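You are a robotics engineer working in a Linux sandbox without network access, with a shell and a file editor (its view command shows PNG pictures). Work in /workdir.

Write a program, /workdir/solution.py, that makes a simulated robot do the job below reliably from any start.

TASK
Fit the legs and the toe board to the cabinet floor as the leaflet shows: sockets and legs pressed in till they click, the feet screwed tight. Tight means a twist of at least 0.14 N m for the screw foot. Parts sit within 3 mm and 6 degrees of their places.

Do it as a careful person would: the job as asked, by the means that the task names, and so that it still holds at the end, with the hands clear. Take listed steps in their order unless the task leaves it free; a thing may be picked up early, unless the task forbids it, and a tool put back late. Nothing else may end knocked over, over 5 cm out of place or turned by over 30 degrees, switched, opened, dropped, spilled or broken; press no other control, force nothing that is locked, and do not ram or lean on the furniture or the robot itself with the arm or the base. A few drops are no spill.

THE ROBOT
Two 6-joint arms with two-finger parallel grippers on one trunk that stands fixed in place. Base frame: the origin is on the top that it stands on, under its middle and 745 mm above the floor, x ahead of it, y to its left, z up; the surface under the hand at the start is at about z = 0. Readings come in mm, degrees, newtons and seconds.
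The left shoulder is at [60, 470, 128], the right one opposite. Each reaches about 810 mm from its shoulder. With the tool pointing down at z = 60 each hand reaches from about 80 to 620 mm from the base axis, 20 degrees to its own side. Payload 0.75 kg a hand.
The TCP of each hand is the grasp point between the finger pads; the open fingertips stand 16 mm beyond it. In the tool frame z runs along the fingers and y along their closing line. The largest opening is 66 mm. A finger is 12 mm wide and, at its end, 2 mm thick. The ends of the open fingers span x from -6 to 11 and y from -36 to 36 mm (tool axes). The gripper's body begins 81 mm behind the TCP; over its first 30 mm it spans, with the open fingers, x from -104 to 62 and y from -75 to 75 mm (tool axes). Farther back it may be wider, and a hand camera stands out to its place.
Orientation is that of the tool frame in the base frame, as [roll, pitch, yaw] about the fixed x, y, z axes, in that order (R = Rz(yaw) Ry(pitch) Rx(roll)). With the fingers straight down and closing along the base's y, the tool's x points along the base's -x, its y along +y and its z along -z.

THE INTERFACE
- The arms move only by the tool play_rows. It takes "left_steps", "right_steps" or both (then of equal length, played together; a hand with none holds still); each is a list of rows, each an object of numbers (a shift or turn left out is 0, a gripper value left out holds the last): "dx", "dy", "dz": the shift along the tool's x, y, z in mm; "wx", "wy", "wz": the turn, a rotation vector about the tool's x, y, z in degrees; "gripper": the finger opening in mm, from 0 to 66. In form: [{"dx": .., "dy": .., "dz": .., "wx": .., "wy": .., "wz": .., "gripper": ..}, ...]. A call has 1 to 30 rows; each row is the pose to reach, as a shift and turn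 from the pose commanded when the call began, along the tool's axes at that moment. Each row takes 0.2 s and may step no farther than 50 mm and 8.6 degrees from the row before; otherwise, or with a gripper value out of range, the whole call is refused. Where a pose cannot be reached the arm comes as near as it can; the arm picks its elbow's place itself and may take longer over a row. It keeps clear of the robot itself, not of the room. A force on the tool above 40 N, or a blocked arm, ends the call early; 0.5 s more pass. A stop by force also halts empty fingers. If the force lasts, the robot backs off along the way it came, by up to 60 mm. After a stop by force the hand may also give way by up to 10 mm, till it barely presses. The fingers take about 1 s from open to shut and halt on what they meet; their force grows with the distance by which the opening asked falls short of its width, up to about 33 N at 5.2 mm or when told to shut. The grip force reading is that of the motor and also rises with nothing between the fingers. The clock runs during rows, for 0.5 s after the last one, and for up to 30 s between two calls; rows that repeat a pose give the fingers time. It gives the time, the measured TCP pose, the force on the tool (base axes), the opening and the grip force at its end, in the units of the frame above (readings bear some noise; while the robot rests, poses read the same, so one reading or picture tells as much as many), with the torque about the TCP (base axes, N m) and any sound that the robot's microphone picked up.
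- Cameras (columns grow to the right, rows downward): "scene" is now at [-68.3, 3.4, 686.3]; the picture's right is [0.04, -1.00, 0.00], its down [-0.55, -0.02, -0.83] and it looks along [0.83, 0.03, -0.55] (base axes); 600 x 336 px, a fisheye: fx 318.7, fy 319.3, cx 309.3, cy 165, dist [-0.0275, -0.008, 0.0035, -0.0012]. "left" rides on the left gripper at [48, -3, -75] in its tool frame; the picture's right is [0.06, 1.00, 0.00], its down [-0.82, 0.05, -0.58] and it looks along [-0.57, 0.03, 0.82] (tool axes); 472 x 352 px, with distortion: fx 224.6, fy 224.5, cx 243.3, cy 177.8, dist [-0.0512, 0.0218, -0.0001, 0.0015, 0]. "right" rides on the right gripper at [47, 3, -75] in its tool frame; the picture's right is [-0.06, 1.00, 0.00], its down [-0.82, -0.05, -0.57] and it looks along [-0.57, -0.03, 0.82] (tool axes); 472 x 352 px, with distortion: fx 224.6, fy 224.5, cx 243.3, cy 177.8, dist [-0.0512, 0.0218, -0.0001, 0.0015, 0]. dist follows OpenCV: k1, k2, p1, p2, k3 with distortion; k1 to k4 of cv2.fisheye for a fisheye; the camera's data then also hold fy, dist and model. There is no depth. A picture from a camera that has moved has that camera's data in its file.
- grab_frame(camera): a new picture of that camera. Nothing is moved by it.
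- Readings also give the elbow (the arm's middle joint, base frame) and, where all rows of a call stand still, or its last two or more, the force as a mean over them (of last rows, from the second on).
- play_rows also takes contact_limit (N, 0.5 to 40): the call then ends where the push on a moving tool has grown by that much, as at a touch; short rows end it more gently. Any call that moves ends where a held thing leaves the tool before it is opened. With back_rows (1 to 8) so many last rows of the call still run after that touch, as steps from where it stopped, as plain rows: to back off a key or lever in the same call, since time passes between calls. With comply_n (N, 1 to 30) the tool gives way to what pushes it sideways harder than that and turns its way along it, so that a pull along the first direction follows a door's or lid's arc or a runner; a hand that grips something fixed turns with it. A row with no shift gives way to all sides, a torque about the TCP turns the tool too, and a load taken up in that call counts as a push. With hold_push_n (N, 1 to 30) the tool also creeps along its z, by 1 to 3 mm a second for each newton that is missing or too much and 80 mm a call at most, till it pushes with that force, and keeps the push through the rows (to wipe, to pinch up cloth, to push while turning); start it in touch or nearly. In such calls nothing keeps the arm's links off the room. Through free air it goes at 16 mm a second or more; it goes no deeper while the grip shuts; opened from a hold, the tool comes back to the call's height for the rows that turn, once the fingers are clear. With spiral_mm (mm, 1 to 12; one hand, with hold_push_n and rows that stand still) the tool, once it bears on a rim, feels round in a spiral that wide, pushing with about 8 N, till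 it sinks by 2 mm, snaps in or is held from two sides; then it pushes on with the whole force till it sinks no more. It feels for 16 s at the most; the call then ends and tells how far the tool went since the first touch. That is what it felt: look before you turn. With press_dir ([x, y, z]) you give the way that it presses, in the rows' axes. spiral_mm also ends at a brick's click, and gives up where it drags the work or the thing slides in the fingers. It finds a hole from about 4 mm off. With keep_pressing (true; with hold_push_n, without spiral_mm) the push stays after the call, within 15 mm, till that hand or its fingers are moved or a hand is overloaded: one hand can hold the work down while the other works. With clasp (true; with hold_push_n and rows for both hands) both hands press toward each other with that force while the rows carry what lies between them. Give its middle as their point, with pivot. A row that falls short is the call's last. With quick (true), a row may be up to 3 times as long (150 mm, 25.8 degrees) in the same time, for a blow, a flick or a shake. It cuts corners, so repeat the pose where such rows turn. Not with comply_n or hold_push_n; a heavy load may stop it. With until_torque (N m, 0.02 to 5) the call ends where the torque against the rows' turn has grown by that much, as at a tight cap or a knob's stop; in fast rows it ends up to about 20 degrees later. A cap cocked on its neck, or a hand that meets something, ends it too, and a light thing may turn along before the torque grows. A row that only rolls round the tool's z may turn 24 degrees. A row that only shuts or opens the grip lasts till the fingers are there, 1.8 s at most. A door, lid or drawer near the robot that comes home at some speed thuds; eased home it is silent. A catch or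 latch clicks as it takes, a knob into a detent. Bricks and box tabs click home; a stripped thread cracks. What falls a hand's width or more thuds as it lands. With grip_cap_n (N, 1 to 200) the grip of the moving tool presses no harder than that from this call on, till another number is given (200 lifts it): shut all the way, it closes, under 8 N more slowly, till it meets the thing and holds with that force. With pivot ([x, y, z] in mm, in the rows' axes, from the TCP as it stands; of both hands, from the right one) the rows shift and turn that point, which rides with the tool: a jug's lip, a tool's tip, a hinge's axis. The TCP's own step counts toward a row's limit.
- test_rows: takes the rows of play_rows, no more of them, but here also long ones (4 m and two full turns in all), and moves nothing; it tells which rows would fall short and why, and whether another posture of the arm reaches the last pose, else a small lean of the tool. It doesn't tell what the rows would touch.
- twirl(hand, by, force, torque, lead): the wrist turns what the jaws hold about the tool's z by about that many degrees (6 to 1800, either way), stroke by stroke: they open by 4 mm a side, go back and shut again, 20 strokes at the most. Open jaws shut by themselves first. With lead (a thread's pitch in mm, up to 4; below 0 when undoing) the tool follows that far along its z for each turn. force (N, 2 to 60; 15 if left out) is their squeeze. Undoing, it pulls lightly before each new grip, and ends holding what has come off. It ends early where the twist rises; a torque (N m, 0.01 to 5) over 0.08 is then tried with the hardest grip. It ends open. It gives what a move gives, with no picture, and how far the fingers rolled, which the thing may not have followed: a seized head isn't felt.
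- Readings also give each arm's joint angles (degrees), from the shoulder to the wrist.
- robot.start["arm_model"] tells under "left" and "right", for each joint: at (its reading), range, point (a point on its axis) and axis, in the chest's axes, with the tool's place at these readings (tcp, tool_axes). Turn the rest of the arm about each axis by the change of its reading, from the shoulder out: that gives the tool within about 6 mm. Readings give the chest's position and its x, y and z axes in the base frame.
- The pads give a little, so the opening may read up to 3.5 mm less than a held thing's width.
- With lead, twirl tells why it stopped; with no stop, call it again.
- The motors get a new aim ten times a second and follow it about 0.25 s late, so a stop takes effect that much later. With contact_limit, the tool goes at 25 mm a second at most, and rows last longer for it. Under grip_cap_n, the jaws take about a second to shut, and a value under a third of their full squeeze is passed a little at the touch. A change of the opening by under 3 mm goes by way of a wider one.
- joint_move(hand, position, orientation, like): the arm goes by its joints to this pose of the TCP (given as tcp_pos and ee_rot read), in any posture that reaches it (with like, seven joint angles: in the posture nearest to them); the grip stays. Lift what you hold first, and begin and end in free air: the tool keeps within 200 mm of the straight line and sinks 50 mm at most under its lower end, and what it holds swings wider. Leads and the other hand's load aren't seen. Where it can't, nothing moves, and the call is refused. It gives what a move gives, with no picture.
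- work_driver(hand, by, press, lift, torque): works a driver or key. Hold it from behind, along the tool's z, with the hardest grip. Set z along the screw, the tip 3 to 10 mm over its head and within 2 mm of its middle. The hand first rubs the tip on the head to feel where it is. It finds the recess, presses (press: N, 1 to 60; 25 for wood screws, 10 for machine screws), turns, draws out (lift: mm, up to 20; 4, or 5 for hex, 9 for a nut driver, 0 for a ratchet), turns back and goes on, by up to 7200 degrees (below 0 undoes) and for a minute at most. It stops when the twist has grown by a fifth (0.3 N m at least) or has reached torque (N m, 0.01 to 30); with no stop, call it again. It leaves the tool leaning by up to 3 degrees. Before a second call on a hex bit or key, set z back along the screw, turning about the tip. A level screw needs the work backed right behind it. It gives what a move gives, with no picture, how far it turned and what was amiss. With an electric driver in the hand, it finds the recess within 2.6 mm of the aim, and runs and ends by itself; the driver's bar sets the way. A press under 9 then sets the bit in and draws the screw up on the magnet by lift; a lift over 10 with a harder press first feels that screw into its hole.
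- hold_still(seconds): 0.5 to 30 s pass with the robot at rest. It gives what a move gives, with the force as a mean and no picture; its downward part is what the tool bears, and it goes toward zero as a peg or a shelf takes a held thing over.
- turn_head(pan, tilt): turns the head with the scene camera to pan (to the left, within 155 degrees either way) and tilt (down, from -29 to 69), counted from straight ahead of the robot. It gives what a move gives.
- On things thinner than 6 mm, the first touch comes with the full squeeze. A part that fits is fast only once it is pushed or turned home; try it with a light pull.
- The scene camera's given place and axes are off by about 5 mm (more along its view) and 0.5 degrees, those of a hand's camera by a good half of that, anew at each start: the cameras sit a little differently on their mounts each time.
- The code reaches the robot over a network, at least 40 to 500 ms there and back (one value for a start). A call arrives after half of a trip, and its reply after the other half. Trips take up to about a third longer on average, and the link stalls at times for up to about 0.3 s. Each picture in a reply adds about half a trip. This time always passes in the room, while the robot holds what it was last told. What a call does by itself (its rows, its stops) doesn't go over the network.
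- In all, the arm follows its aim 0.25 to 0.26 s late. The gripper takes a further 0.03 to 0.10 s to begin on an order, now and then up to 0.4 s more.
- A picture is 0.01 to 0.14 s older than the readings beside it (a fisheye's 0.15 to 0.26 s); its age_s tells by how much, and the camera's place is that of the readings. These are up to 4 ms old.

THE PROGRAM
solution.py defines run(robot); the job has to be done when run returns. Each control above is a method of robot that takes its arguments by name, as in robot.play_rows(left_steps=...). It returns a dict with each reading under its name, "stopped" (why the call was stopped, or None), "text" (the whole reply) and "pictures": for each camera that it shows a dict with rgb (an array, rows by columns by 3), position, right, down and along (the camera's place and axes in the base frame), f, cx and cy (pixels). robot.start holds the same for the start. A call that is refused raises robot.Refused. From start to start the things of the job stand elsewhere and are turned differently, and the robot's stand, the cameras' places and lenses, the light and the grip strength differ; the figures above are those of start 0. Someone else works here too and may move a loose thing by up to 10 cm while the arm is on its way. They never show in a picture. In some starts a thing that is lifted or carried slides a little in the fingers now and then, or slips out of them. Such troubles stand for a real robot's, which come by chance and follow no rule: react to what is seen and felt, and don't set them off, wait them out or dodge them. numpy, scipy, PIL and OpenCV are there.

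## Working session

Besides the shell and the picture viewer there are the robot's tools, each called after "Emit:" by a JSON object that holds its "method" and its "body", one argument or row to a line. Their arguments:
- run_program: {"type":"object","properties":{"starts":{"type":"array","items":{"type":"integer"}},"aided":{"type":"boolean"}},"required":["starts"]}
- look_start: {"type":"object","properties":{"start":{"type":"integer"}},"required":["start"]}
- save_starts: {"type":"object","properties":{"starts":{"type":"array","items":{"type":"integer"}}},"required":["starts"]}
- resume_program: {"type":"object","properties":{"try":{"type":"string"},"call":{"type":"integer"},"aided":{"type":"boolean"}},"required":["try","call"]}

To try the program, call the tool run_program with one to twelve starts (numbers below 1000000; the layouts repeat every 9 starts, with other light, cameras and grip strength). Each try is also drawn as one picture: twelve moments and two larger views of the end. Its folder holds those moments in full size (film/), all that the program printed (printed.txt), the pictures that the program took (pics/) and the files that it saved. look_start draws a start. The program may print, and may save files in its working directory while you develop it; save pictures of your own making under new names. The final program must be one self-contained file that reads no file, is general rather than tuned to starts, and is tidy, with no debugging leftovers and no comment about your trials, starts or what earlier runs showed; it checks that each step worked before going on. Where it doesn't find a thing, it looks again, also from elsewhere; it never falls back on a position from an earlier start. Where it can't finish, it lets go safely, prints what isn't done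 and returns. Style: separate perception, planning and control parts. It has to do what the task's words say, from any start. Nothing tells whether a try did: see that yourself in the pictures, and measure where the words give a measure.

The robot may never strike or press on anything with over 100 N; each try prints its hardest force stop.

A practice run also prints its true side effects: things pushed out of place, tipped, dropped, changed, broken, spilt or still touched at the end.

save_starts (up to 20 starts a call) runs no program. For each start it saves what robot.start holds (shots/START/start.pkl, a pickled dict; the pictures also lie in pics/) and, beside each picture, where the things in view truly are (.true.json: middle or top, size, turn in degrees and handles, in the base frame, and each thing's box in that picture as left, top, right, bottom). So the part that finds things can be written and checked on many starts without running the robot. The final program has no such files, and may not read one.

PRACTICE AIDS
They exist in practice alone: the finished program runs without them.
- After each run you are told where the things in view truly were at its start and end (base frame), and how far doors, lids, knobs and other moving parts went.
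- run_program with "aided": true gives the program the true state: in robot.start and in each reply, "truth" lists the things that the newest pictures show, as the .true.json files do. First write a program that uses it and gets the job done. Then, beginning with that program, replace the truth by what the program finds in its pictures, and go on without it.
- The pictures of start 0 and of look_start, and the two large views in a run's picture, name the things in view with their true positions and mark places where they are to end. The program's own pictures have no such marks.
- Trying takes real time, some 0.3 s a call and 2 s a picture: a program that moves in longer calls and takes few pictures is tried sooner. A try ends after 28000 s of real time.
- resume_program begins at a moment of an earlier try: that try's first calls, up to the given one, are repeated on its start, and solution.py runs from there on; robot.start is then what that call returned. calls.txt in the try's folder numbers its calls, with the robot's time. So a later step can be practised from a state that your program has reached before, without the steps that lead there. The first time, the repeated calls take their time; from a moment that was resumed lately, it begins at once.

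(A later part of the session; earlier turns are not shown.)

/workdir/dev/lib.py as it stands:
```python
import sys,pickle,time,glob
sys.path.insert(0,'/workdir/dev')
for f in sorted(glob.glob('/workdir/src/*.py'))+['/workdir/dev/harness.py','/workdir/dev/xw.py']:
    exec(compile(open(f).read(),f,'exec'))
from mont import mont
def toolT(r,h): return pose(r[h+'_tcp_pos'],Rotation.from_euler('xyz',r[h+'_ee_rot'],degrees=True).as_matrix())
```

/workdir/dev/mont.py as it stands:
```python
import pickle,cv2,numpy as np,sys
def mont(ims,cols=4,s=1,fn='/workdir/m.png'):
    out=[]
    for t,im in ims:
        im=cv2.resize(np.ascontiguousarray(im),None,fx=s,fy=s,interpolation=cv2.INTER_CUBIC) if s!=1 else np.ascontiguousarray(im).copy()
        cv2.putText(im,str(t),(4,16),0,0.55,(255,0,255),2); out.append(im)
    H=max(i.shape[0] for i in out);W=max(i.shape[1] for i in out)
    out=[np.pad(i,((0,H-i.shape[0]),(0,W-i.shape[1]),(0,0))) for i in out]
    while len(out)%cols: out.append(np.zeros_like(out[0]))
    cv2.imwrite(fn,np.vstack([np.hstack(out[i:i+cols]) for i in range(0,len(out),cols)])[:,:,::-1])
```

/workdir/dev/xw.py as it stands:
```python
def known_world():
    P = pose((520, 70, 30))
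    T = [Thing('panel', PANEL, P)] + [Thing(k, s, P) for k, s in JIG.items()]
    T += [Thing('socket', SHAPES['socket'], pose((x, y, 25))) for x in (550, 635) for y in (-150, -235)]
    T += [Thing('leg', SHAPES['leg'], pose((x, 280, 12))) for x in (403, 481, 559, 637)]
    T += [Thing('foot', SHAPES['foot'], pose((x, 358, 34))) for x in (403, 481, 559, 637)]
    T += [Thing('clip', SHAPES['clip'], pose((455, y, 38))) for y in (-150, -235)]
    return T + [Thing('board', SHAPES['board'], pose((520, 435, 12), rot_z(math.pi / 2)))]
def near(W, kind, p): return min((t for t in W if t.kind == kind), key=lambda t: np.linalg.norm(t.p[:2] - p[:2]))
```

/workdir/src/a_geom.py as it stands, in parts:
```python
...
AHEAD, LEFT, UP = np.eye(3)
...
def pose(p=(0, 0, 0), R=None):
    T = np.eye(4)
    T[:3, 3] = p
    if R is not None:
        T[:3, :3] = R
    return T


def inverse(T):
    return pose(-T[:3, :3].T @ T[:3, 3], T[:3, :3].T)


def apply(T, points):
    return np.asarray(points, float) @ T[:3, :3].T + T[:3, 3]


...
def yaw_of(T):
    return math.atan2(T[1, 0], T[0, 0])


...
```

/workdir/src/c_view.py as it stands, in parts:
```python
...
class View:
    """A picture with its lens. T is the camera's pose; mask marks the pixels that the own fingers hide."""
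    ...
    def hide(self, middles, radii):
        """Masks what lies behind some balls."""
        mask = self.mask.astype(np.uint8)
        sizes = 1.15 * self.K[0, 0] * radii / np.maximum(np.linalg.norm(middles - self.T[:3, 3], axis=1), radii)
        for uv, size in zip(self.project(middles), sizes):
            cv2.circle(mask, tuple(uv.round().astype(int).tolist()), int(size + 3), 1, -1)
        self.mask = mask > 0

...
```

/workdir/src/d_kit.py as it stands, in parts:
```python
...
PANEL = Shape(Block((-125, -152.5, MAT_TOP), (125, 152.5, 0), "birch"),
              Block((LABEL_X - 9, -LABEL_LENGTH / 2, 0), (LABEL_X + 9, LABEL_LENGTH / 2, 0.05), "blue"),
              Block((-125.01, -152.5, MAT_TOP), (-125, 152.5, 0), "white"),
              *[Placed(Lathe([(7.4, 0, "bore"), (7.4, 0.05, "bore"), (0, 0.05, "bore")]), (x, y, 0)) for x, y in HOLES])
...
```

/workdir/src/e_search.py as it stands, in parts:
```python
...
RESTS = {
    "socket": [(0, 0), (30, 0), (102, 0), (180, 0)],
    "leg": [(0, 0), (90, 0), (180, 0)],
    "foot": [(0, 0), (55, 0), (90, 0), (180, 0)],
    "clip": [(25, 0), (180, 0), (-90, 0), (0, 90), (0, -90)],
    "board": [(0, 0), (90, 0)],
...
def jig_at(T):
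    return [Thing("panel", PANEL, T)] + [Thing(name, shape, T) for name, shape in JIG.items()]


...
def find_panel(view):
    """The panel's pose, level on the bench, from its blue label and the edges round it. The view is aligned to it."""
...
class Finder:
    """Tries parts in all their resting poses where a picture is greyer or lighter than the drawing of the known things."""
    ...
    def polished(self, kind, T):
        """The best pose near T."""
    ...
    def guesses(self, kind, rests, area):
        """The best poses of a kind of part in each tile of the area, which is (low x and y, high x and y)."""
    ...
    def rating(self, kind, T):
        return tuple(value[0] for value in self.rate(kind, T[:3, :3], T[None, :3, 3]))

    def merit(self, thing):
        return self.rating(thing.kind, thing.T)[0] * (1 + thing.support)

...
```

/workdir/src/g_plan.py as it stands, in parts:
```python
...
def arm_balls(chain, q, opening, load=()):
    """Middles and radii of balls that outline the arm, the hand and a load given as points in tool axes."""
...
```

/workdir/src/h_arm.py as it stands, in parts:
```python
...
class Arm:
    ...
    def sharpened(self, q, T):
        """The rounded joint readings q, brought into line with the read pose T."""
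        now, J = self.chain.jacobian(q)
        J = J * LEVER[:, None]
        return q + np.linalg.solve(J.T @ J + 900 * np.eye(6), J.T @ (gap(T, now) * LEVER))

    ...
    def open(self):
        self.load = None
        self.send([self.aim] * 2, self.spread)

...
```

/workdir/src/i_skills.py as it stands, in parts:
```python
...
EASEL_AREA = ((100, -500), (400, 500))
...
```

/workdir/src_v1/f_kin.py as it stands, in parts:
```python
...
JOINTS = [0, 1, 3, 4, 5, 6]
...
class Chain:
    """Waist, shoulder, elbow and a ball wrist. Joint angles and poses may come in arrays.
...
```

```bash
cd /workdir/dev; cat > t42.py <<'E'
exec(open('lib.py').read())
RUNS=sorted(r.split('/')[-1] for r in glob.glob('../runs/016_start*'))
EY={0:25,1:58,2:20,3:-11,4:61,5:123,6:187,7:137,8:172}
ST=pickle.load(open('../shots/0/start.pkl','rb'))
def head_views(r):
    log=[e for e in pickle.load(open(f'../runs/{r}/log.pkl','rb')) if e[1]!='state']
    for i,e in enumerate(log):
        if e[1]=='grab_frame' and e[2]['camera']=='scene' and log[i-1][1]=='hold_still':
            v=View(e[3]['pictures']['scene']); rep=log[i-1][3]
            for h,sg in (('left',np.ones(6)),('right',np.array([-1,1,1,-1,1,-1]))):
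                c=Chain(ST,h); q=np.radians(rep[h+'_joint angles'])[JOINTS]*sg; m,rad=arm_balls(c,q,66.)
                v.hide(np.vstack([m,c.shoulder-60*UP]),np.r_[rad+20,120])
            yield e[0],v,e[3].get('truth')
if __name__=='__main__' and len(sys.argv)>1:
  for r in sys.argv[1:]:
    for n,v,_ in head_views(r):
        P=find_panel(v)
        if P is None: print(r,n,'NO PANEL'); continue
        F=Finder(v,jig_at(P),[]); B=pose((520,70,30))@inverse(P); o=[]
        for T in F.guesses('easel',RESTS['easel'],EASEL_AREA)[:12]:
            T=F.polished('easel',T)
            if F.rating('easel',T)[1]>0.1:
                e=F.sharpened('easel',T); o.append((round(F.merit(e)/1e3),*apply(B,e.p).round()[:2].astype(int).tolist(),round(math.degrees(yaw_of(B@e.T))),round(e.support,2)))
        print(r,n,EY[int(r.split('start')[1])%9],[tuple(float(x) for x in a) for a in sorted(set(o))[::-1][:5]])
E
export OMP_NUM_THREADS=1 OPENBLAS_NUM_THREADS=1; python3 t42.py 016_start188 016_start177 & python3 t42.py 016_start123 016_start167 016_start205; wait
```

```text
016_start123 7 187 [(123.0, 72.0, 191.0, 178.0, 0.67), (58.0, 132.0, 173.0, 147.0, 0.12), (27.0, 310.0, 323.0, 111.0, 0.11), (21.0, 88.0, 66.0, 96.0, 0.13), (16.0, 279.0, 334.0, -46.0, 0.13)]
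016_start123 10 187 [(116.0, 179.0, 185.0, -2.0, 0.68), (115.0, 71.0, 193.0, 178.0, 0.68), (30.0, 302.0, 323.0, 114.0, 0.14), (23.0, 96.0, 124.0, 70.0, 0.1), (22.0, 274.0, 333.0, 124.0, 0.13)]
016_start123 172 187 [(122.0, 181.0, 186.0, -2.0, 0.71), (116.0, 73.0, 194.0, 178.0, 0.69), (35.0, 303.0, 324.0, 113.0, 0.14), (27.0, 86.0, 71.0, -90.0, 0.21), (18.0, 148.0, 101.0, 105.0, 0.13)]
016_start167 7 123 [(153.0, 167.0, 122.0, 4.0, 0.75), (113.0, 163.0, 198.0, 4.0, 0.64), (82.0, 128.0, 119.0, 28.0, 0.19), (72.0, 63.0, 120.0, -141.0, 0.15), (10.0, 291.0, 125.0, -59.0, 0.1)]
016_start167 10 123 [(164.0, 168.0, 122.0, 3.0, 0.75), (113.0, 55.0, 198.0, -176.0, 0.58), (60.0, 65.0, 99.0, -140.0, 0.13), (49.0, 120.0, 106.0, -34.0, 0.09), (31.0, 291.0, 225.0, 85.0, 0.17)]
016_start167 99 123 [(164.0, 168.0, 121.0, 4.0, 0.75), (115.0, 163.0, 197.0, 4.0, 0.59), (60.0, 65.0, 98.0, -140.0, 0.12), (49.0, 119.0, 106.0, -34.0, 0.08), (27.0, 294.0, 289.0, 116.0, 0.15)]
016_start167 173 123 [(164.0, 168.0, 121.0, 4.0, 0.76), (115.0, 55.0, 198.0, -176.0, 0.58), (61.0, 65.0, 98.0, -140.0, 0.14), (49.0, 120.0, 106.0, -34.0, 0.08)]
016_start205 7 137 [(150.0, 173.0, 136.0, 1.0, 0.78), (40.0, 91.0, 90.0, -32.0, 0.1)]
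016_start205 10 137 [(132.0, 172.0, 136.0, 1.0, 0.78), (90.0, 171.0, 218.0, 1.0, 0.71), (35.0, 89.0, 93.0, -26.0, 0.09)]
016_start188 7 172 [(182.0, 170.0, 171.0, 0.0, 0.73), (107.0, 62.0, 238.0, -180.0, 0.37), (45.0, 82.0, 116.0, -129.0, 0.06), (39.0, 298.0, 316.0, 109.0, 0.09), (28.0, 270.0, 333.0, -48.0, 0.18)]
016_start188 10 172 [(160.0, 64.0, 184.0, 179.0, 0.72), (156.0, 170.0, 170.0, 0.0, 0.72), (44.0, 87.0, 121.0, 63.0, 0.07), (36.0, 298.0, 316.0, 114.0, 0.12), (24.0, 265.0, 325.0, -42.0, 0.11)]
016_start188 70 172 [(166.0, 163.0, 150.0, 2.0, 0.67), (50.0, 100.0, 120.0, 52.0, 0.09)]
016_start188 181 172 [(167.0, 163.0, 151.0, 2.0, 0.67), (56.0, 76.0, 134.0, -132.0, 0.11)]
016_start188 238 172 [(169.0, 55.0, 166.0, -178.0, 0.83), (168.0, 163.0, 151.0, 2.0, 0.67), (52.0, 100.0, 121.0, 52.0, 0.12)]
016_start177 7 187 [(104.0, 177.0, 185.0, -2.0, 0.77), (103.0, 177.0, 185.0, -2.0, 0.76), (40.0, 174.0, 71.0, -2.0, 0.5), (20.0, 154.0, 92.0, -41.0, 0.1), (16.0, 337.0, 280.0, 91.0, 0.26)]
016_start177 10 187 [(93.0, 179.0, 186.0, -2.0, 0.77), (33.0, 74.0, 65.0, -179.0, 0.31), (20.0, 310.0, 288.0, 91.0, 0.26)]
016_start177 169 187 [(91.0, 180.0, 182.0, -2.0, 0.77), (90.0, 180.0, 182.0, -2.0, 0.77), (59.0, 177.0, 97.0, -2.0, 0.58), (24.0, 308.0, 328.0, 107.0, 0.28)]
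016_start177 227 187 [(93.0, 180.0, 182.0, -2.0, 0.77), (26.0, 72.0, 84.0, -174.0, 0.0), (22.0, 308.0, 328.0, 107.0, 0.18), (9.0, 308.0, -26.0, 45.0, 0.08)]
016_start177 264 187 [(90.0, 180.0, 181.0, -2.0, 0.77), (56.0, 178.0, 96.0, -2.0, 0.57), (21.0, 311.0, 327.0, 107.0, 0.15), (13.0, 311.0, -29.0, 45.0, 0.11)]
```

```bash
cd /workdir; wc -l src/*.py; cat mk.sh; cat src/a_geom.py src/b_shapes.py
```

```text
    95 src/a_geom.py
   184 src/b_shapes.py
   229 src/c_view.py
    96 src/d_kit.py
   240 src/e_search.py
   117 src/f_kin.py
   377 src/g_plan.py
   202 src/h_arm.py
   429 src/i_skills.py
   104 src/j_job.py
  2073 total
#!/bin/sh
# usage: mk.sh extra files...
cd /workdir && cat src/*.py dev/harness.py dev/trace.py "$@" > solution.py && python3 -c "import ast;ast.parse(open('/workdir/solution.py').read())"
import contextlib
import itertools
import math
import typing

import cv2
import numpy as np
from scipy.spatial.transform import Rotation

# ======================================================================================
# Geometry (mm and radians unless a name says degrees; poses are 4 x 4 matrices)
# ======================================================================================

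AHEAD, LEFT, UP = np.eye(3)


class Trouble(Exception):
    """A step did not go as planned."""


def unit(v):
    v = np.asarray(v, float)
    return v / np.maximum(np.linalg.norm(v, axis=-1, keepdims=True), 1e-12)


def rot(v):
    return cv2.Rodrigues(np.asarray(v, float).reshape(3))[0]


def rot_log(R):
    return Rotation.from_matrix(R).as_rotvec()


def rot_z(angle):
    return rot([0, 0, angle])


def pose(p=(0, 0, 0), R=None):
    T = np.eye(4)
    T[:3, 3] = p
    if R is not None:
        T[:3, :3] = R
    return T


def inverse(T):
    return pose(-T[:3, :3].T @ T[:3, 3], T[:3, :3].T)


def apply(T, points):
    return np.asarray(points, float) @ T[:3, :3].T + T[:3, 3]


def shifted(T, shift):
    return pose(T[:3, 3] + shift, T[:3, :3])


def turned(T, R, about):
    """The pose T turned by R about a point."""
    return pose(about + R @ (T[:3, 3] - about), R @ T[:3, :3])


def nudged(T, twist):
    """The pose T shifted by twist[:3] and turned about its own origin by twist[3:]."""
    return pose(T[:3, 3] + twist[:3], rot(twist[3:]) @ T[:3, :3])


def gap(A, B):
    """The twist that takes B to A."""
    return np.r_[A[:3, 3] - B[:3, 3], rot_log(A[:3, :3] @ B[:3, :3].T)]


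def yaw_of(T):
    return math.atan2(T[1, 0], T[0, 0])


def lean_of(T):
    return math.acos(min(1.0, T[2, 2]))


def wrap(angle, period=2 * math.pi):
    return (angle + period / 2) % period - period / 2


def swing(a, b):
    """The shortest turn that takes direction a to direction b."""
    axis = np.cross(unit(a), unit(b))
    return rot(unit(axis) * math.atan2(np.linalg.norm(axis), unit(a) @ unit(b)))


def spread(shift, degrees):
    """Standard deviations of a twist."""
    return np.r_[np.broadcast_to(shift, 3), np.radians(np.broadcast_to(degrees, 3))]


# ======================================================================================
# Perception: solids that can be drawn and matched against pictures
# ======================================================================================

COLOURS = {
    "birch": (218, 182, 135), "beech": (170, 143, 110), "mat": (124, 104, 82), "bench": (190, 160, 120),
    "black": (62, 60, 60), "cavity": (44, 42, 41), "steel": (128, 126, 131), "brass": (180, 145, 72),
    "pad": (142, 138, 135), "white": (212, 207, 198), "blue": (90, 130, 190), "bore": (105, 75, 48),
    "card": (200, 195, 188),
}


def box_distance(excess):
    return np.linalg.norm(np.maximum(excess, 0), axis=-1) + np.minimum(excess.max(-1), 0)


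class Lathe:
    """A solid of revolution about z. The outline is (radius, z, colour of the face that follows), anticlockwise."""

    def __init__(self, outline):
        self.r = np.array([o[0] for o in outline], float)
        self.z = np.array([o[1] for o in outline], float)
        normals = unit(np.c_[np.diff(self.z), -np.diff(self.r)])
        self.colour = np.array([COLOURS[o[2]] for o in outline[:-1]]) * (0.74 + 0.26 * normals[:, 1:])
        around = np.linspace(0, 2 * math.pi, 16, endpoint=False)
        self.walls = [(max(r0, r1), z0, z1) for r0, r1, z0, z1 in zip(self.r, self.r[1:], self.z, self.z[1:]) if z1 > z0]
        rims = {(r, z) for r, z0, z1 in self.walls for z in np.linspace(z0, z1, 2 + int((z1 - z0) / 25))}
        self.skin = np.vstack([np.c_[r * np.cos(around), r * np.sin(around), z + 0 * around] for r, z in sorted(rims)])

    def distance(self, points):
        """Distance of the points from the solid, hollows counted as filled; below zero inside."""
        radius = np.hypot(points[..., 0], points[..., 1])
        return np.min([box_distance(np.stack([radius - r, np.abs(points[..., 2] - (z0 + z1) / 2) - (z1 - z0) / 2], -1))
                       for r, z0, z1 in self.walls], 0)

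    def hit(self, eye, rays):
        """Distance along each ray to the solid, and the colour there."""
        r0, z0, dr, dz = self.r[:-1], self.z[:-1], np.diff(self.r), np.diff(self.z)
        flat = np.abs(dz) < 1e-9
        slope = dr / np.where(flat, 1, dz)
        up = np.where(np.abs(rays[:, 2:]) < 1e-9, 1e-9, rays[:, 2:])
        base = r0 + slope * (eye[2] - z0)
        a = (rays[:, :2] ** 2).sum(1)[:, None] - (slope * up) ** 2
        b = (rays[:, :2] @ eye[:2])[:, None] - base * slope * up
        disc = b * b - a * (eye[:2] @ eye[:2] - base ** 2)
        root = np.sqrt(np.maximum(disc, 0))
        best = np.full(a.shape, np.inf)
        for sign in (1, -1):
            t = (-b + sign * root) / np.where(np.abs(a) < 1e-12, 1e-12, a)
            along = (eye[2] + t * up - z0) / np.where(flat, 1, dz)
            good = (disc > 0) & (t > 0) & (along >= 0) & (along <= 1) & ~flat
            best = np.where(good & (t < best), t, best)
        t = (z0 - eye[2]) / up
        along = (np.hypot(eye[0] + t * rays[:, :1], eye[1] + t * rays[:, 1:2]) - r0) / np.where(dr == 0, 1, dr)
        best = np.where(flat & (t > 0) & (along >= 0) & (along <= 1), t, best)
        return best.min(1), self.colour[best.argmin(1)]

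    def edges(self, eye, step):
        """Points and tangents along the rims and the outline seen from the eye; step is the angle between points."""
        points, tangents = [], []
        distance, bearing = math.hypot(eye[0], eye[1]), math.atan2(eye[1], eye[0])
        pitch = step * max(40.0, math.hypot(distance, eye[2] - self.z.mean()))
        for r, z in zip(self.r, self.z):
            if r > 0:
                a = bearing + np.linspace(0, 2 * math.pi, int(np.clip(6.3 * r / pitch, 14, 60)), endpoint=False)
                points.append(np.c_[r * np.cos(a), r * np.sin(a), np.full(len(a), z)])
                tangents.append(np.c_[-np.sin(a), np.cos(a), 0 * a])
        for r0, r1, z0, z1 in zip(self.r, self.r[1:], self.z, self.z[1:]):
            count = int(abs(z1 - z0) / pitch)
            cosine = (r0 + (r1 - r0) / (z1 - z0) * (eye[2] - z0)) / max(distance, 1e-6) if count else 1
            if abs(cosine) < 1:
                for a in (bearing + math.acos(cosine), bearing - math.acos(cosine)):
                    ends = np.array([[r * math.cos(a), r * math.sin(a), z] for r, z in ((r0, z0), (r1, z1))])
                    share = (np.arange(count)[:, None] + 0.5) / count
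                    points.append(ends[0] + share * (ends[1] - ends[0]))
                    tangents.append(np.tile(unit(ends[1] - ends[0]), (count, 1)))
        return np.vstack(points), np.vstack(tangents)


class Block:
    """A box between two corners."""

    def __init__(self, low, high, colour):
        self.low, self.high = np.minimum(low, high).astype(float), np.maximum(low, high).astype(float)
        self.colour = np.array(COLOURS[colour], float)
        self.corners = np.array(list(itertools.product(*zip(self.low, self.high))))
        self.skin = np.array(list(itertools.product(*(np.linspace(a, b, 2 + int((b - a) / 25)) for a, b in zip(self.low, self.high)))))

    def distance(self, points):
        return box_distance(np.maximum(self.low - points, points - self.high))

    def hit(self, eye, rays):
        rays = np.where(np.abs(rays) < 1e-9, 1e-9, rays)
        a, b = (self.low - eye) / rays, (self.high - eye) / rays
        enter = np.minimum(a, b)
        near, far = enter.max(1), np.maximum(a, b).min(1)
        shade = np.where(enter.argmax(1) == 2, 1.0, 0.74)
        return np.where((near <= far) & (near > 0), near, np.inf), self.colour * shade[:, None]

    def edges(self, eye, step):
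        points, tangents = [], []
        for i, j in itertools.combinations(range(8), 2):
            if i ^ j in (1, 2, 4):
                line = line_points(self.corners[i], self.corners[j], eye, step)
                points.append(line)
                tangents.append(np.tile(unit(self.corners[j] - self.corners[i]), (len(line), 1)))
        return np.vstack(points), np.vstack(tangents)


def line_points(a, b, eye, step):
    """Points between a and b that lie evenly apart as seen from the eye."""
    share = np.linspace(0, 1, 25)
    seen = unit(a + share[:, None] * (b - a) - eye)
    arc = np.r_[0, np.cumsum(np.linalg.norm(np.diff(seen, axis=0), axis=1))]
    count = int(arc[-1] / step + 0.3)
    return a + np.interp((np.arange(count) + 0.5) / max(count, 1) * arc[-1], arc, share)[:, None] * (b - a)


class Placed:
    """A solid that is shifted and turned."""

    def __init__(self, solid, p, R=None):
        self.solid, self.T, self.back = solid, pose(p, R), inverse(pose(p, R))
        self.skin = apply(self.T, solid.skin)

    def distance(self, points):
        return self.solid.distance(apply(self.back, points))

    def hit(self, eye, rays):
        return self.solid.hit(apply(self.back, eye), rays @ self.T[:3, :3])

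    def edges(self, eye, step):
        points, tangents = self.solid.edges(apply(self.back, eye), step)
        return apply(self.T, points), tangents @ self.back[:3, :3]


class Shape:
    """The solids of a thing, in its own frame."""

    def __init__(self, *solids):
        self.solids, self.skin = solids, np.vstack([solid.skin for solid in solids])
        self.low, self.high = self.skin.min(0), self.skin.max(0)
        self.middle, self.reach = (self.low + self.high) / 2, np.linalg.norm(self.high - self.low) / 2


class Thing:
    """A shape at a pose. doubt holds the pose's standard deviations, support how much of it a picture last showed."""

    def __init__(self, kind, shape, T, doubt=None):
        self.kind, self.shape, self.T, self.support = kind, shape, T, 0.0
        self.doubt = np.zeros(6) if doubt is None else doubt

    @property
    def p(self):
        return self.T[:3, 3]

    @property
    def middle(self):
        return apply(self.T, self.shape.middle)

    @property
    def skin(self):
        return apply(self.T, self.shape.skin)

    def distance(self, points):
        own = apply(inverse(self.T), points)
        return np.min([solid.distance(own) for solid in self.shape.solids], 0)


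def cast(things, eye, rays):
    """Distance, colour and index of the thing that each ray meets first."""
    depth, colour, index = np.full(len(rays), np.inf), np.zeros((len(rays), 3)), np.full(len(rays), -1)
    for number, thing in enumerate(things):
        to_middle = thing.middle - eye
        near = np.flatnonzero(to_middle @ to_middle - np.maximum(rays @ to_middle, 0) ** 2 < thing.shape.reach ** 2)
        if len(near):
            own_eye, own_rays = apply(inverse(thing.T), eye), rays[near] @ thing.T[:3, :3]
            for solid in thing.shape.solids:
                t, c = solid.hit(own_eye, own_rays)
                first = t < depth[near]
                depth[near[first]], colour[near[first]], index[near[first]] = t[first], c[first], number
    return depth, colour, index
```

```bash
cd /workdir; cat src/c_view.py src/d_kit.py
```

```text
# ======================================================================================
# Perception: pictures, and fitting poses to the edges in them
# ======================================================================================

VIVID = 2.0 * np.eye(3) - 1.0 / 3  # counts hue double against brightness, which shade changes more


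class View:
    """A picture with its lens. T is the camera's pose; mask marks the pixels that the own fingers hide."""

    def __init__(self, picture):
        self.rgb = cv2.GaussianBlur(np.asarray(picture["rgb"], np.float32), (0, 0), 0.6)
        self.height, self.width = self.rgb.shape[:2]
        self.K = np.array([[picture["f"], 0, picture["cx"] - 0.5], [0, picture["fy"], picture["cy"] - 0.5], [0, 0, 1.0]])
        self.dist = np.array(picture["dist"], float)
        self.fisheye = picture["model"] == "fisheye"
        axes = np.array([picture["right"], picture["down"], picture["along"]], float).T
        self.T = pose(picture["position"], Rotation.from_matrix(axes).as_matrix())
        self.mask = np.zeros((self.height, self.width), bool)

    def pixels(self, local):
        """Pixels of points given in the camera's frame; those behind it land outside the picture."""
        xy = local[..., :2] / np.maximum(local[..., 2:], 1e-3)
        r2, d = np.minimum((xy ** 2).sum(-1), 6.0), self.dist
        if self.fisheye:
            r = np.sqrt(r2) + 1e-9
            a = np.arctan(r)
            xy = xy * (a * (1 + d[0] * a ** 2 + d[1] * a ** 4 + d[2] * a ** 6 + d[3] * a ** 8) / r)[..., None]
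        else:
            x, y = np.clip(xy[..., 0], -3, 3), np.clip(xy[..., 1], -3, 3)
            skew = np.stack([2 * d[2] * x * y + d[3] * (r2 + 2 * x * x), d[2] * (r2 + 2 * y * y) + 2 * d[3] * x * y], -1)
            xy = xy * (1 + d[0] * r2 + d[1] * r2 ** 2 + d[4] * r2 ** 3)[..., None] + skew
        return np.clip(xy * np.diag(self.K)[:2] + self.K[:2, 2], -1e4, 1e4)

    def project(self, points):
        return self.pixels(apply(inverse(self.T), points))

    def rays(self, uv):
        undistort = cv2.fisheye.undistortPoints if self.fisheye else cv2.undistortPoints
        xy = undistort(np.asarray(uv, float).reshape(-1, 1, 2), self.K, self.dist).reshape(-1, 2)
        return unit(np.c_[xy, np.ones(len(xy))]) @ self.T[:3, :3].T

    def on_plane(self, uv, z):
        rays = self.rays(uv)
        return self.T[:3, 3] + rays * ((z - self.T[2, 3]) / rays[:, 2:])

    def shows(self, uv, margin=3):
        u, v = uv[..., 0], uv[..., 1]
        inside = (u >= margin) & (v >= margin) & (u <= self.width - 1 - margin) & (v <= self.height - 1 - margin)
        return inside & ~self.mask[np.where(inside, v + 0.5, 0).astype(int), np.where(inside, u + 0.5, 0).astype(int)]

    def hide(self, middles, radii):
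        """Masks what lies behind some balls."""
        mask = self.mask.astype(np.uint8)
        sizes = 1.15 * self.K[0, 0] * radii / np.maximum(np.linalg.norm(middles - self.T[:3, 3], axis=1), radii)
        for uv, size in zip(self.project(middles), sizes):
            cv2.circle(mask, tuple(uv.round().astype(int).tolist()), int(size + 3), 1, -1)
        self.mask = mask > 0

    def sample(self, uv):
        """Colours at an array of pixels of any shape."""
        flat = np.asarray(uv, np.float32).reshape(-1, 2)
        grid = np.resize(flat, (len(flat) // 1024 + 1, 1024, 2))
        colours = cv2.remap(self.rgb, grid[..., 0], grid[..., 1], cv2.INTER_LINEAR, borderMode=cv2.BORDER_REPLICATE)
        return colours.reshape(-1, 3)[:len(flat)].reshape(uv.shape[:-1] + (3,))


class Edges:
    """Points on the visible edges of things, with the change of colour that is expected across each."""

    SPACING = 4.5

    def __init__(self, view, things, wanted=None):
        eye, step = view.T[:3, 3], self.SPACING / view.K[0, 0]
        local, tangents, owner = [np.zeros((0, 3))], [np.zeros((0, 3))], [np.zeros(0, int)]
        for number, thing in enumerate(things):
            if thing.kind != "backdrop" and (wanted is None or thing in wanted):
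                own_eye = apply(inverse(thing.T), eye)
                for solid in thing.shape.solids:
                    p, t = solid.edges(own_eye, step)
                    local.append(p), tangents.append(t), owner.append(np.full(len(p), number))
        self.things = things
        self.local, self.tangent, self.owner = np.vstack(local), np.vstack(tangents), np.concatenate(owner)
        self.contrast = np.zeros((len(self.owner), 3))
        self.keep(view.shows(view.project(self.points())))
        if len(self.owner):
            offset = self.points() - eye
            self.keep(cast(things, eye, unit(offset))[0] > np.linalg.norm(offset, axis=1) - 0.7)
        if len(self.owner):
            uv, normal = self.in_picture(view)
            sides = []
            for side in (1.2, -1.2):
                _, colour, index = cast(things, eye, view.rays(uv + side * normal))
                sides.append(np.where(index[:, None] < 0, np.nan, colour))
            dark = np.fmin(sides[0].max(1), sides[1].max(1)) < 60
            room = np.where(dark[:, None], 130.0, np.fmin(*sides))
            self.contrast = np.nan_to_num(np.where(np.isnan(sides[0]), room, sides[0])
                                          - np.where(np.isnan(sides[1]), room, sides[1])) @ VIVID
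            self.keep(np.linalg.norm(self.contrast, axis=1) > 35)

    def keep(self, chosen):
        self.local, self.tangent = self.local[chosen], self.tangent[chosen]
        self.owner, self.contrast = self.owner[chosen], self.contrast[chosen]

    def points(self, local=None):
        poses = np.array([thing.T for thing in self.things])[self.owner]
        return np.einsum("nij,nj->ni", poses[:, :3, :3], self.local if local is None else local) + poses[:, :3, 3]

    def in_picture(self, view):
        """The points' pixels, and unit normals to the edges there."""
        uv = view.project(self.points())
        along = unit(view.project(self.points(self.local + 0.05 * self.tangent)) - uv)
        return uv, np.c_[-along[:, 1], along[:, 0]]

    def strength(self, view, uv, normal, chosen=slice(None)):
        """How well the picture's change of colour at uv (... x points x 2) agrees with the expected one, 0 to 1."""
        change = (view.sample(uv + normal) - view.sample(uv - normal)) @ VIVID
        size = np.linalg.norm(self.contrast[chosen], axis=1)
        agree = np.maximum((change * self.contrast[chosen]).sum(-1) / size, 0)
        agree *= (agree / (np.linalg.norm(change, axis=-1) + 1e-6)) ** 2
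        return agree / (agree + 8 + 0.15 * size) * view.shows(uv, 1)

    def seek(self, view, reach):
        """For each point the offset along its normal to the likeliest edge within reach, and a weight for it."""
        uv, normal = self.in_picture(view)
        offsets = np.arange(-reach - 1, reach + 1.01, 0.5)
        s = self.strength(view, uv + offsets[:, None, None] * normal, normal)
        peak = (s[1:-1] >= s[:-2]) & (s[1:-1] > s[2:]) & (s[:-2] > 0) & (s[2:] > 0)
        best = (peak * s[1:-1] * np.exp(-0.5 * (offsets[1:-1, None] / (0.8 * reach + 0.5)) ** 2)).argmax(0)
        n = np.arange(len(uv))
        before, top, after = s[best, n], s[best + 1, n], s[best + 2, n]
        fine = 0.25 * (before - after) / np.minimum(before - 2 * top + after, -1e-6)
        weight = peak[best, n] * np.clip((top - 0.15) / 0.35, 0, 1)
        return uv, normal, offsets[best + 1] + np.clip(fine, -0.5, 0.5), weight


class Fit:
    """Moves the camera and the free things, each within its doubt, till the model's edges lie on the picture's."""

    PIXEL_NOISE = 1.6

    def __init__(self, view, things, camera_cov=None, free=(), wanted=None, pivot=None):
        self.view, self.things, self.free, self.wanted = view, things, list(free), wanted
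        self.pivot = view.T[:3, 3].copy() if pivot is None else pivot
        self.rig = inverse(pose(self.pivot)) @ view.T
        self.priors = [pose(self.pivot)] + [thing.T for thing in self.free]
        self.cov = np.diag(np.concatenate([np.zeros(6)] + [thing.doubt ** 2 for thing in self.free]) + 1e-12)
        if camera_cov is not None:
            self.cov[:6, :6] += camera_cov
        self.prior_info = np.linalg.inv(self.cov)
        self.info = np.zeros_like(self.cov)
        self.state = np.zeros(len(self.cov))
        self.edges, self.matched = None, None

    def put(self, state):
        self.state = state
        self.view.T = nudged(self.priors[0], state[:6]) @ self.rig
        for k, thing in enumerate(self.free, 1):
            thing.T = nudged(self.priors[k], state[6 * k:6 * k + 6])

    def slopes(self, uv, normal):
        """How far each edge point moves along its normal for a change of each unknown."""
        points = self.edges.points()
        push = np.stack([((self.view.project(points + 0.02 * axis) - uv) * normal).sum(1) / 0.02 for axis in np.eye(3)], 1)
        J = np.zeros((len(uv), len(self.state)))
        J[:, :6] = -np.c_[push, np.cross(points - self.pivot - self.state[:3], push)]
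        for k, thing in enumerate(self.free, 1):
            own = self.edges.owner == self.things.index(thing)
            J[own, 6 * k:6 * k + 6] = np.c_[push[own], np.cross(points[own] - thing.p, push[own])]
        return J

    def refine(self, reaches):
        for reach in reaches:
            uv, normal, offset, weight = self.edges.seek(self.view, reach)
            J, change, scale = self.slopes(uv, normal), np.zeros(len(self.state)), 0.45 + 0.22 * reach
            for scale in (2.5 * scale, 1.5 * scale, scale, scale):
                w = weight / (1 + ((offset - J @ change) / scale) ** 2) ** 2 / max(self.PIXEL_NOISE, 1.5 * scale) ** 2
                self.info = J.T @ (J * w[:, None])
                change = np.linalg.solve(self.info + self.prior_info, J.T @ (w * offset) - self.prior_info @ self.state)
            self.matched = weight * (np.abs(offset - J @ change) < 1.1)
            self.put(self.state + change)

    def scout(self, count):
        """The best of many states drawn within the doubts, best first."""
        uv, normal = self.edges.in_picture(self.view)
        chosen = np.linspace(0, len(uv) - 1, min(len(uv), 220)).astype(int)
        J = self.slopes(uv, normal)[chosen]
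        offsets = np.arange(-60.0, 61.0)
        table = self.edges.strength(self.view, uv[chosen] + offsets[:, None, None] * normal[chosen], normal[chosen], chosen)
        table = cv2.GaussianBlur(cv2.dilate(table.astype(np.float32), np.ones((3, 1))), (1, 0), sigmaX=1, sigmaY=1.5)
        random, root = np.random.default_rng(0), np.linalg.cholesky(self.cov)
        draws = random.normal(size=(count, len(root))) * random.uniform(0.3, 1.3, (count, 1))
        for width in (0.35, 0.2, 0.1, 0.05):
            moves = np.clip(draws @ root.T @ J.T + 60.5, 0, 120).astype(int)
            score = table[moves, np.arange(len(chosen))].mean(1) - 0.002 * (draws ** 2).sum(1)
            best = draws[np.argsort(-score)[:count // 25]]
            draws = np.repeat(best, 25, 0) + random.normal(size=(25 * len(best), len(root))) * width
        picks = [best[0]]
        for draw in best[1:]:
            if len(picks) < 3 and all(np.abs(J @ root @ (draw - pick)).mean() > 2 for pick in picks):
                picks.append(draw)
        return [self.state + root @ pick for pick in picks]

    def solve(self, draws=0):
        self.edges = Edges(self.view, self.things, self.wanted)
        self.matched = np.zeros(len(self.edges.owner))
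        if len(self.matched) < 8:
            return self
        first, results = self.edges, []
        for start in [self.state] + (self.scout(draws) if draws else []):
            self.put(start)
            self.edges = first
            self.refine((6, 4, 3))
            results.append((self.matched.mean() - 0.002 * self.state @ self.prior_info @ self.state, self.state))
        self.put(max(results, key=lambda result: result[0])[1])
        self.edges = Edges(self.view, self.things, self.wanted)
        self.matched = np.zeros(len(self.edges.owner))
        if len(self.matched) >= 8:
            self.refine((3, 2, 1.5))
            self.cov = np.linalg.inv(self.info + self.prior_info)
        return self

    def found(self, thing=None):
        """For each expected edge point, of one thing or of all, how surely it was found."""
        return self.matched if thing is None else self.matched[self.edges.owner == self.things.index(thing)]

    def support(self, thing=None):
        """The share of the expected edge points that were found, counting less where they are few."""
        return self.found(thing).sum() / (len(self.found(thing)) + 10)


# ======================================================================================
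# Perception: the shapes of the kit, of its jig and of the fingers
# ======================================================================================

SOCKET_HEIGHT, SOCKET_FLOOR, PEG = 26.0, 4.0, 11.0
LEG_HEIGHT, HEAD, STEM = 67.5, 14.2, 19.0
RING, CHANNEL_X, CHANNEL_FLOOR, CHANNEL_DROP = 12.0, -44.0, -23.0, 26.0
BOARD_LENGTH, BOARD_HEIGHT, PANEL_THICKNESS = 305.0, 80.0, 18.0

# The origin of a part lies on its axis, in the face that it rests on once it is fitted.
SHAPES = {
    "socket": Shape(Lathe([(0, -PEG, "black"), (6.8, -PEG, "black"), (6.8, 0, "black"), (25.9, 0, "black"),
                           (25.9, 3.3, "black"), (21, 4, "black"), (21, SOCKET_HEIGHT, "black"),
                           (17.2, SOCKET_HEIGHT, "cavity"), (17.2, SOCKET_FLOOR, "cavity"), (0, SOCKET_FLOOR, "cavity")])),
    "leg": Shape(Lathe([(0, 0, "steel"), (16, 0, "steel"), (16, 60.2, "brass"), (16, LEG_HEIGHT, "brass"),
                        (12.3, LEG_HEIGHT, "cavity"), (12.3, 30, "cavity"), (0, 30, "cavity")])),
    "foot": Shape(Lathe([(0, -STEM, "black"), (10.5, -STEM, "black"), (10.5, 0, "black"), (23.6, 0, "black"),
                         (23.6, 11.5, "black"), (22.2, 13.8, "black"), (16, HEAD, "pad"), (0, HEAD, "pad")])),
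    "clip": Shape(Lathe([(16.7, 0, "white"), (21.5, 0, "white"), (21.5, RING, "white"), (16.7, RING, "white"),
                         (16.7, 0, "white")]),
                  Block((-34, -8, 0), (-19, 8, RING), "white"),
                  Block((-37.2, -15, -CHANNEL_DROP), (-34, 15, RING), "white"),
                  Block((-53.5, -15, -CHANNEL_DROP), (-50.6, 15, RING), "white"),
                  Block((-50.6, -15, -CHANNEL_DROP), (-37.2, 15, CHANNEL_FLOOR), "white")),
    "board": Shape(Block((-6, -BOARD_LENGTH / 2, 0), (6, BOARD_LENGTH / 2, BOARD_HEIGHT), "white")),
    "easel": Shape(Block((-96, -210, 0), (96, 210, 2), "card"),
                   Placed(Block((-2, -210, 4), (2, 210, 305), "white"), (96, 0, 0), rot([0, -0.514, 0]))),
}

# The panel's origin is the middle of its top; its -x side bears the blue label.
HOLES = [(-45.0, 105.0), (-45.0, -105.0), (85.0, 105.0), (85.0, -105.0)]
LABEL_X, LABEL_LENGTH = -111.0, 200.0
MAT_TOP, BENCH_TOP = -PANEL_THICKNESS, -30.0
PANEL = Shape(Block((-125, -152.5, MAT_TOP), (125, 152.5, 0), "birch"),
              Block((LABEL_X - 9, -LABEL_LENGTH / 2, 0), (LABEL_X + 9, LABEL_LENGTH / 2, 0.05), "blue"),
              Block((-125.01, -152.5, MAT_TOP), (-125, 152.5, 0), "white"),
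              *[Placed(Lathe([(7.4, 0, "bore"), (7.4, 0.05, "bore"), (0, 0.05, "bore")]), (x, y, 0)) for x, y in HOLES])
POST = Lathe([(19.5, MAT_TOP, "beech"), (19.5, 8, "beech"), (15.5, 8, "beech"), (15.5, 13, "beech"), (0, 13, "beech")])
JIG = {
    "mat": Shape(Block((-166, -399.5, BENCH_TOP), (167, 399.5, MAT_TOP), "mat")),
    "stops": Shape(*[Block((x * 134, y * 153, MAT_TOP), (x * 91, y * 163, -8), "beech") for x in (-1, 1) for y in (-1, 1)],
                   *[Block((-134, y * 153, MAT_TOP), (-125.7, y * 118, -8), "beech") for y in (-1, 1)]),
    "tray": Shape(Block((0, -335, MAT_TOP), (145, -190, -5), "beech")),
    "rack": Shape(Block((-140, 268, MAT_TOP), (140, 308, 2), "beech")),
    "posts": Shape(Placed(POST, (-65, -220, 0)), Placed(POST, (-65, -305, 0))),
    "holders": Shape(*[Block((x * 122, 365 + y * 6.5, MAT_TOP), (x * 98, 365 + y * 16, -4), "beech")
                       for x in (-1, 1) for y in (-1, 1)]),
    "backdrop": Shape(Block((-450, -650, BENCH_TOP - 20), (210, 530, BENCH_TOP), "bench")),
}

# One finger as the hand camera sees it, in tool axes with y counted from the pad. Its first four sides are true edges.
FINGER = np.array([(-19.8, 5.15, -34.4), (-1.5, 0, 16), (8.4, 0, 16), (8.4, 2.1, 16), (16, 18.3, -21.4), (22, 22, -34),
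                   (26, 30, -40), (26, 70, -40), (-40, 70, -70), (-32, 7, -70)])


def finger_lines(opening, sides, count=12):
    """Points along the first sides of both fingers' outlines, in tool axes, and the sides' directions."""
    ends = FINGER + [0, opening / 2, 0]
    runs = (np.roll(ends, -1, 0) - ends)[sides]
    points = ends[sides, None] + (np.arange(count)[:, None] + 0.5) / count * runs[:, None]
    runs = np.broadcast_to(unit(runs)[:, None], points.shape)
    return [(points.reshape(-1, 3) * [1, y, 1], runs.reshape(-1, 3) * [y, 1, y]) for y in (1, -1)]


def mask_fingers(view, mount, opening):
    mask = np.zeros(view.mask.shape, np.uint8)
    for points, _ in finger_lines(opening, slice(None)):
        cv2.fillPoly(mask, [np.round(view.pixels(apply(inverse(mount), points))).astype(np.int32)], 1)
    view.mask = cv2.dilate(mask, np.ones((7, 7), np.uint8)) > 0


def fit_mount(views, mount):
    """The hand camera's pose on the tool, from the fingers' edges in (view, opening) pairs."""
    prior, state = np.diag(spread(3.0, 0.3) ** -2), np.zeros(6)
    for reach in (24, 16, 10, 6, 3, 2):
        rows, misses, offsets = [], [], np.arange(-reach, reach + 0.1, 0.25)
        for view, opening in views:
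            points, runs = map(np.vstack, zip(*finger_lines(opening, [0, 1, 3])))
            def project(p, twist=state):
                return view.pixels(apply(inverse(nudged(mount, twist)), p))
            uv = project(points)
            along = unit(project(points + 0.05 * runs) - uv)
            normal = np.c_[along[:, 1], -along[:, 0]]
            inner, outer = (view.sample(uv + (offsets[:, None, None] + d) * normal).mean(-1) for d in (-1, 1))
            rise = (outer - inner) * (inner < 130)
            good = (rise.max(0) > 14) & (rise.argmax(0) % (len(offsets) - 1) > 0)
            rows.append(np.stack([((project(points, state + d) - uv) * normal).sum(1) / 1e-4 for d in 1e-4 * np.eye(6)], 1)[good])
            misses.append(offsets[rise.argmax(0)][good])
        J, miss, change = np.vstack(rows), np.concatenate(misses), np.zeros(6)
        for scale in (reach, reach / 2, reach / 4, reach / 4):
            weight = 0.5 / (1 + ((miss - J @ change) / scale) ** 2) ** 2
            change = np.linalg.solve(J.T @ (J * weight[:, None]) + prior, J.T @ (weight * miss) - prior @ state)
        state = state + change
    return nudged(mount, state)
```

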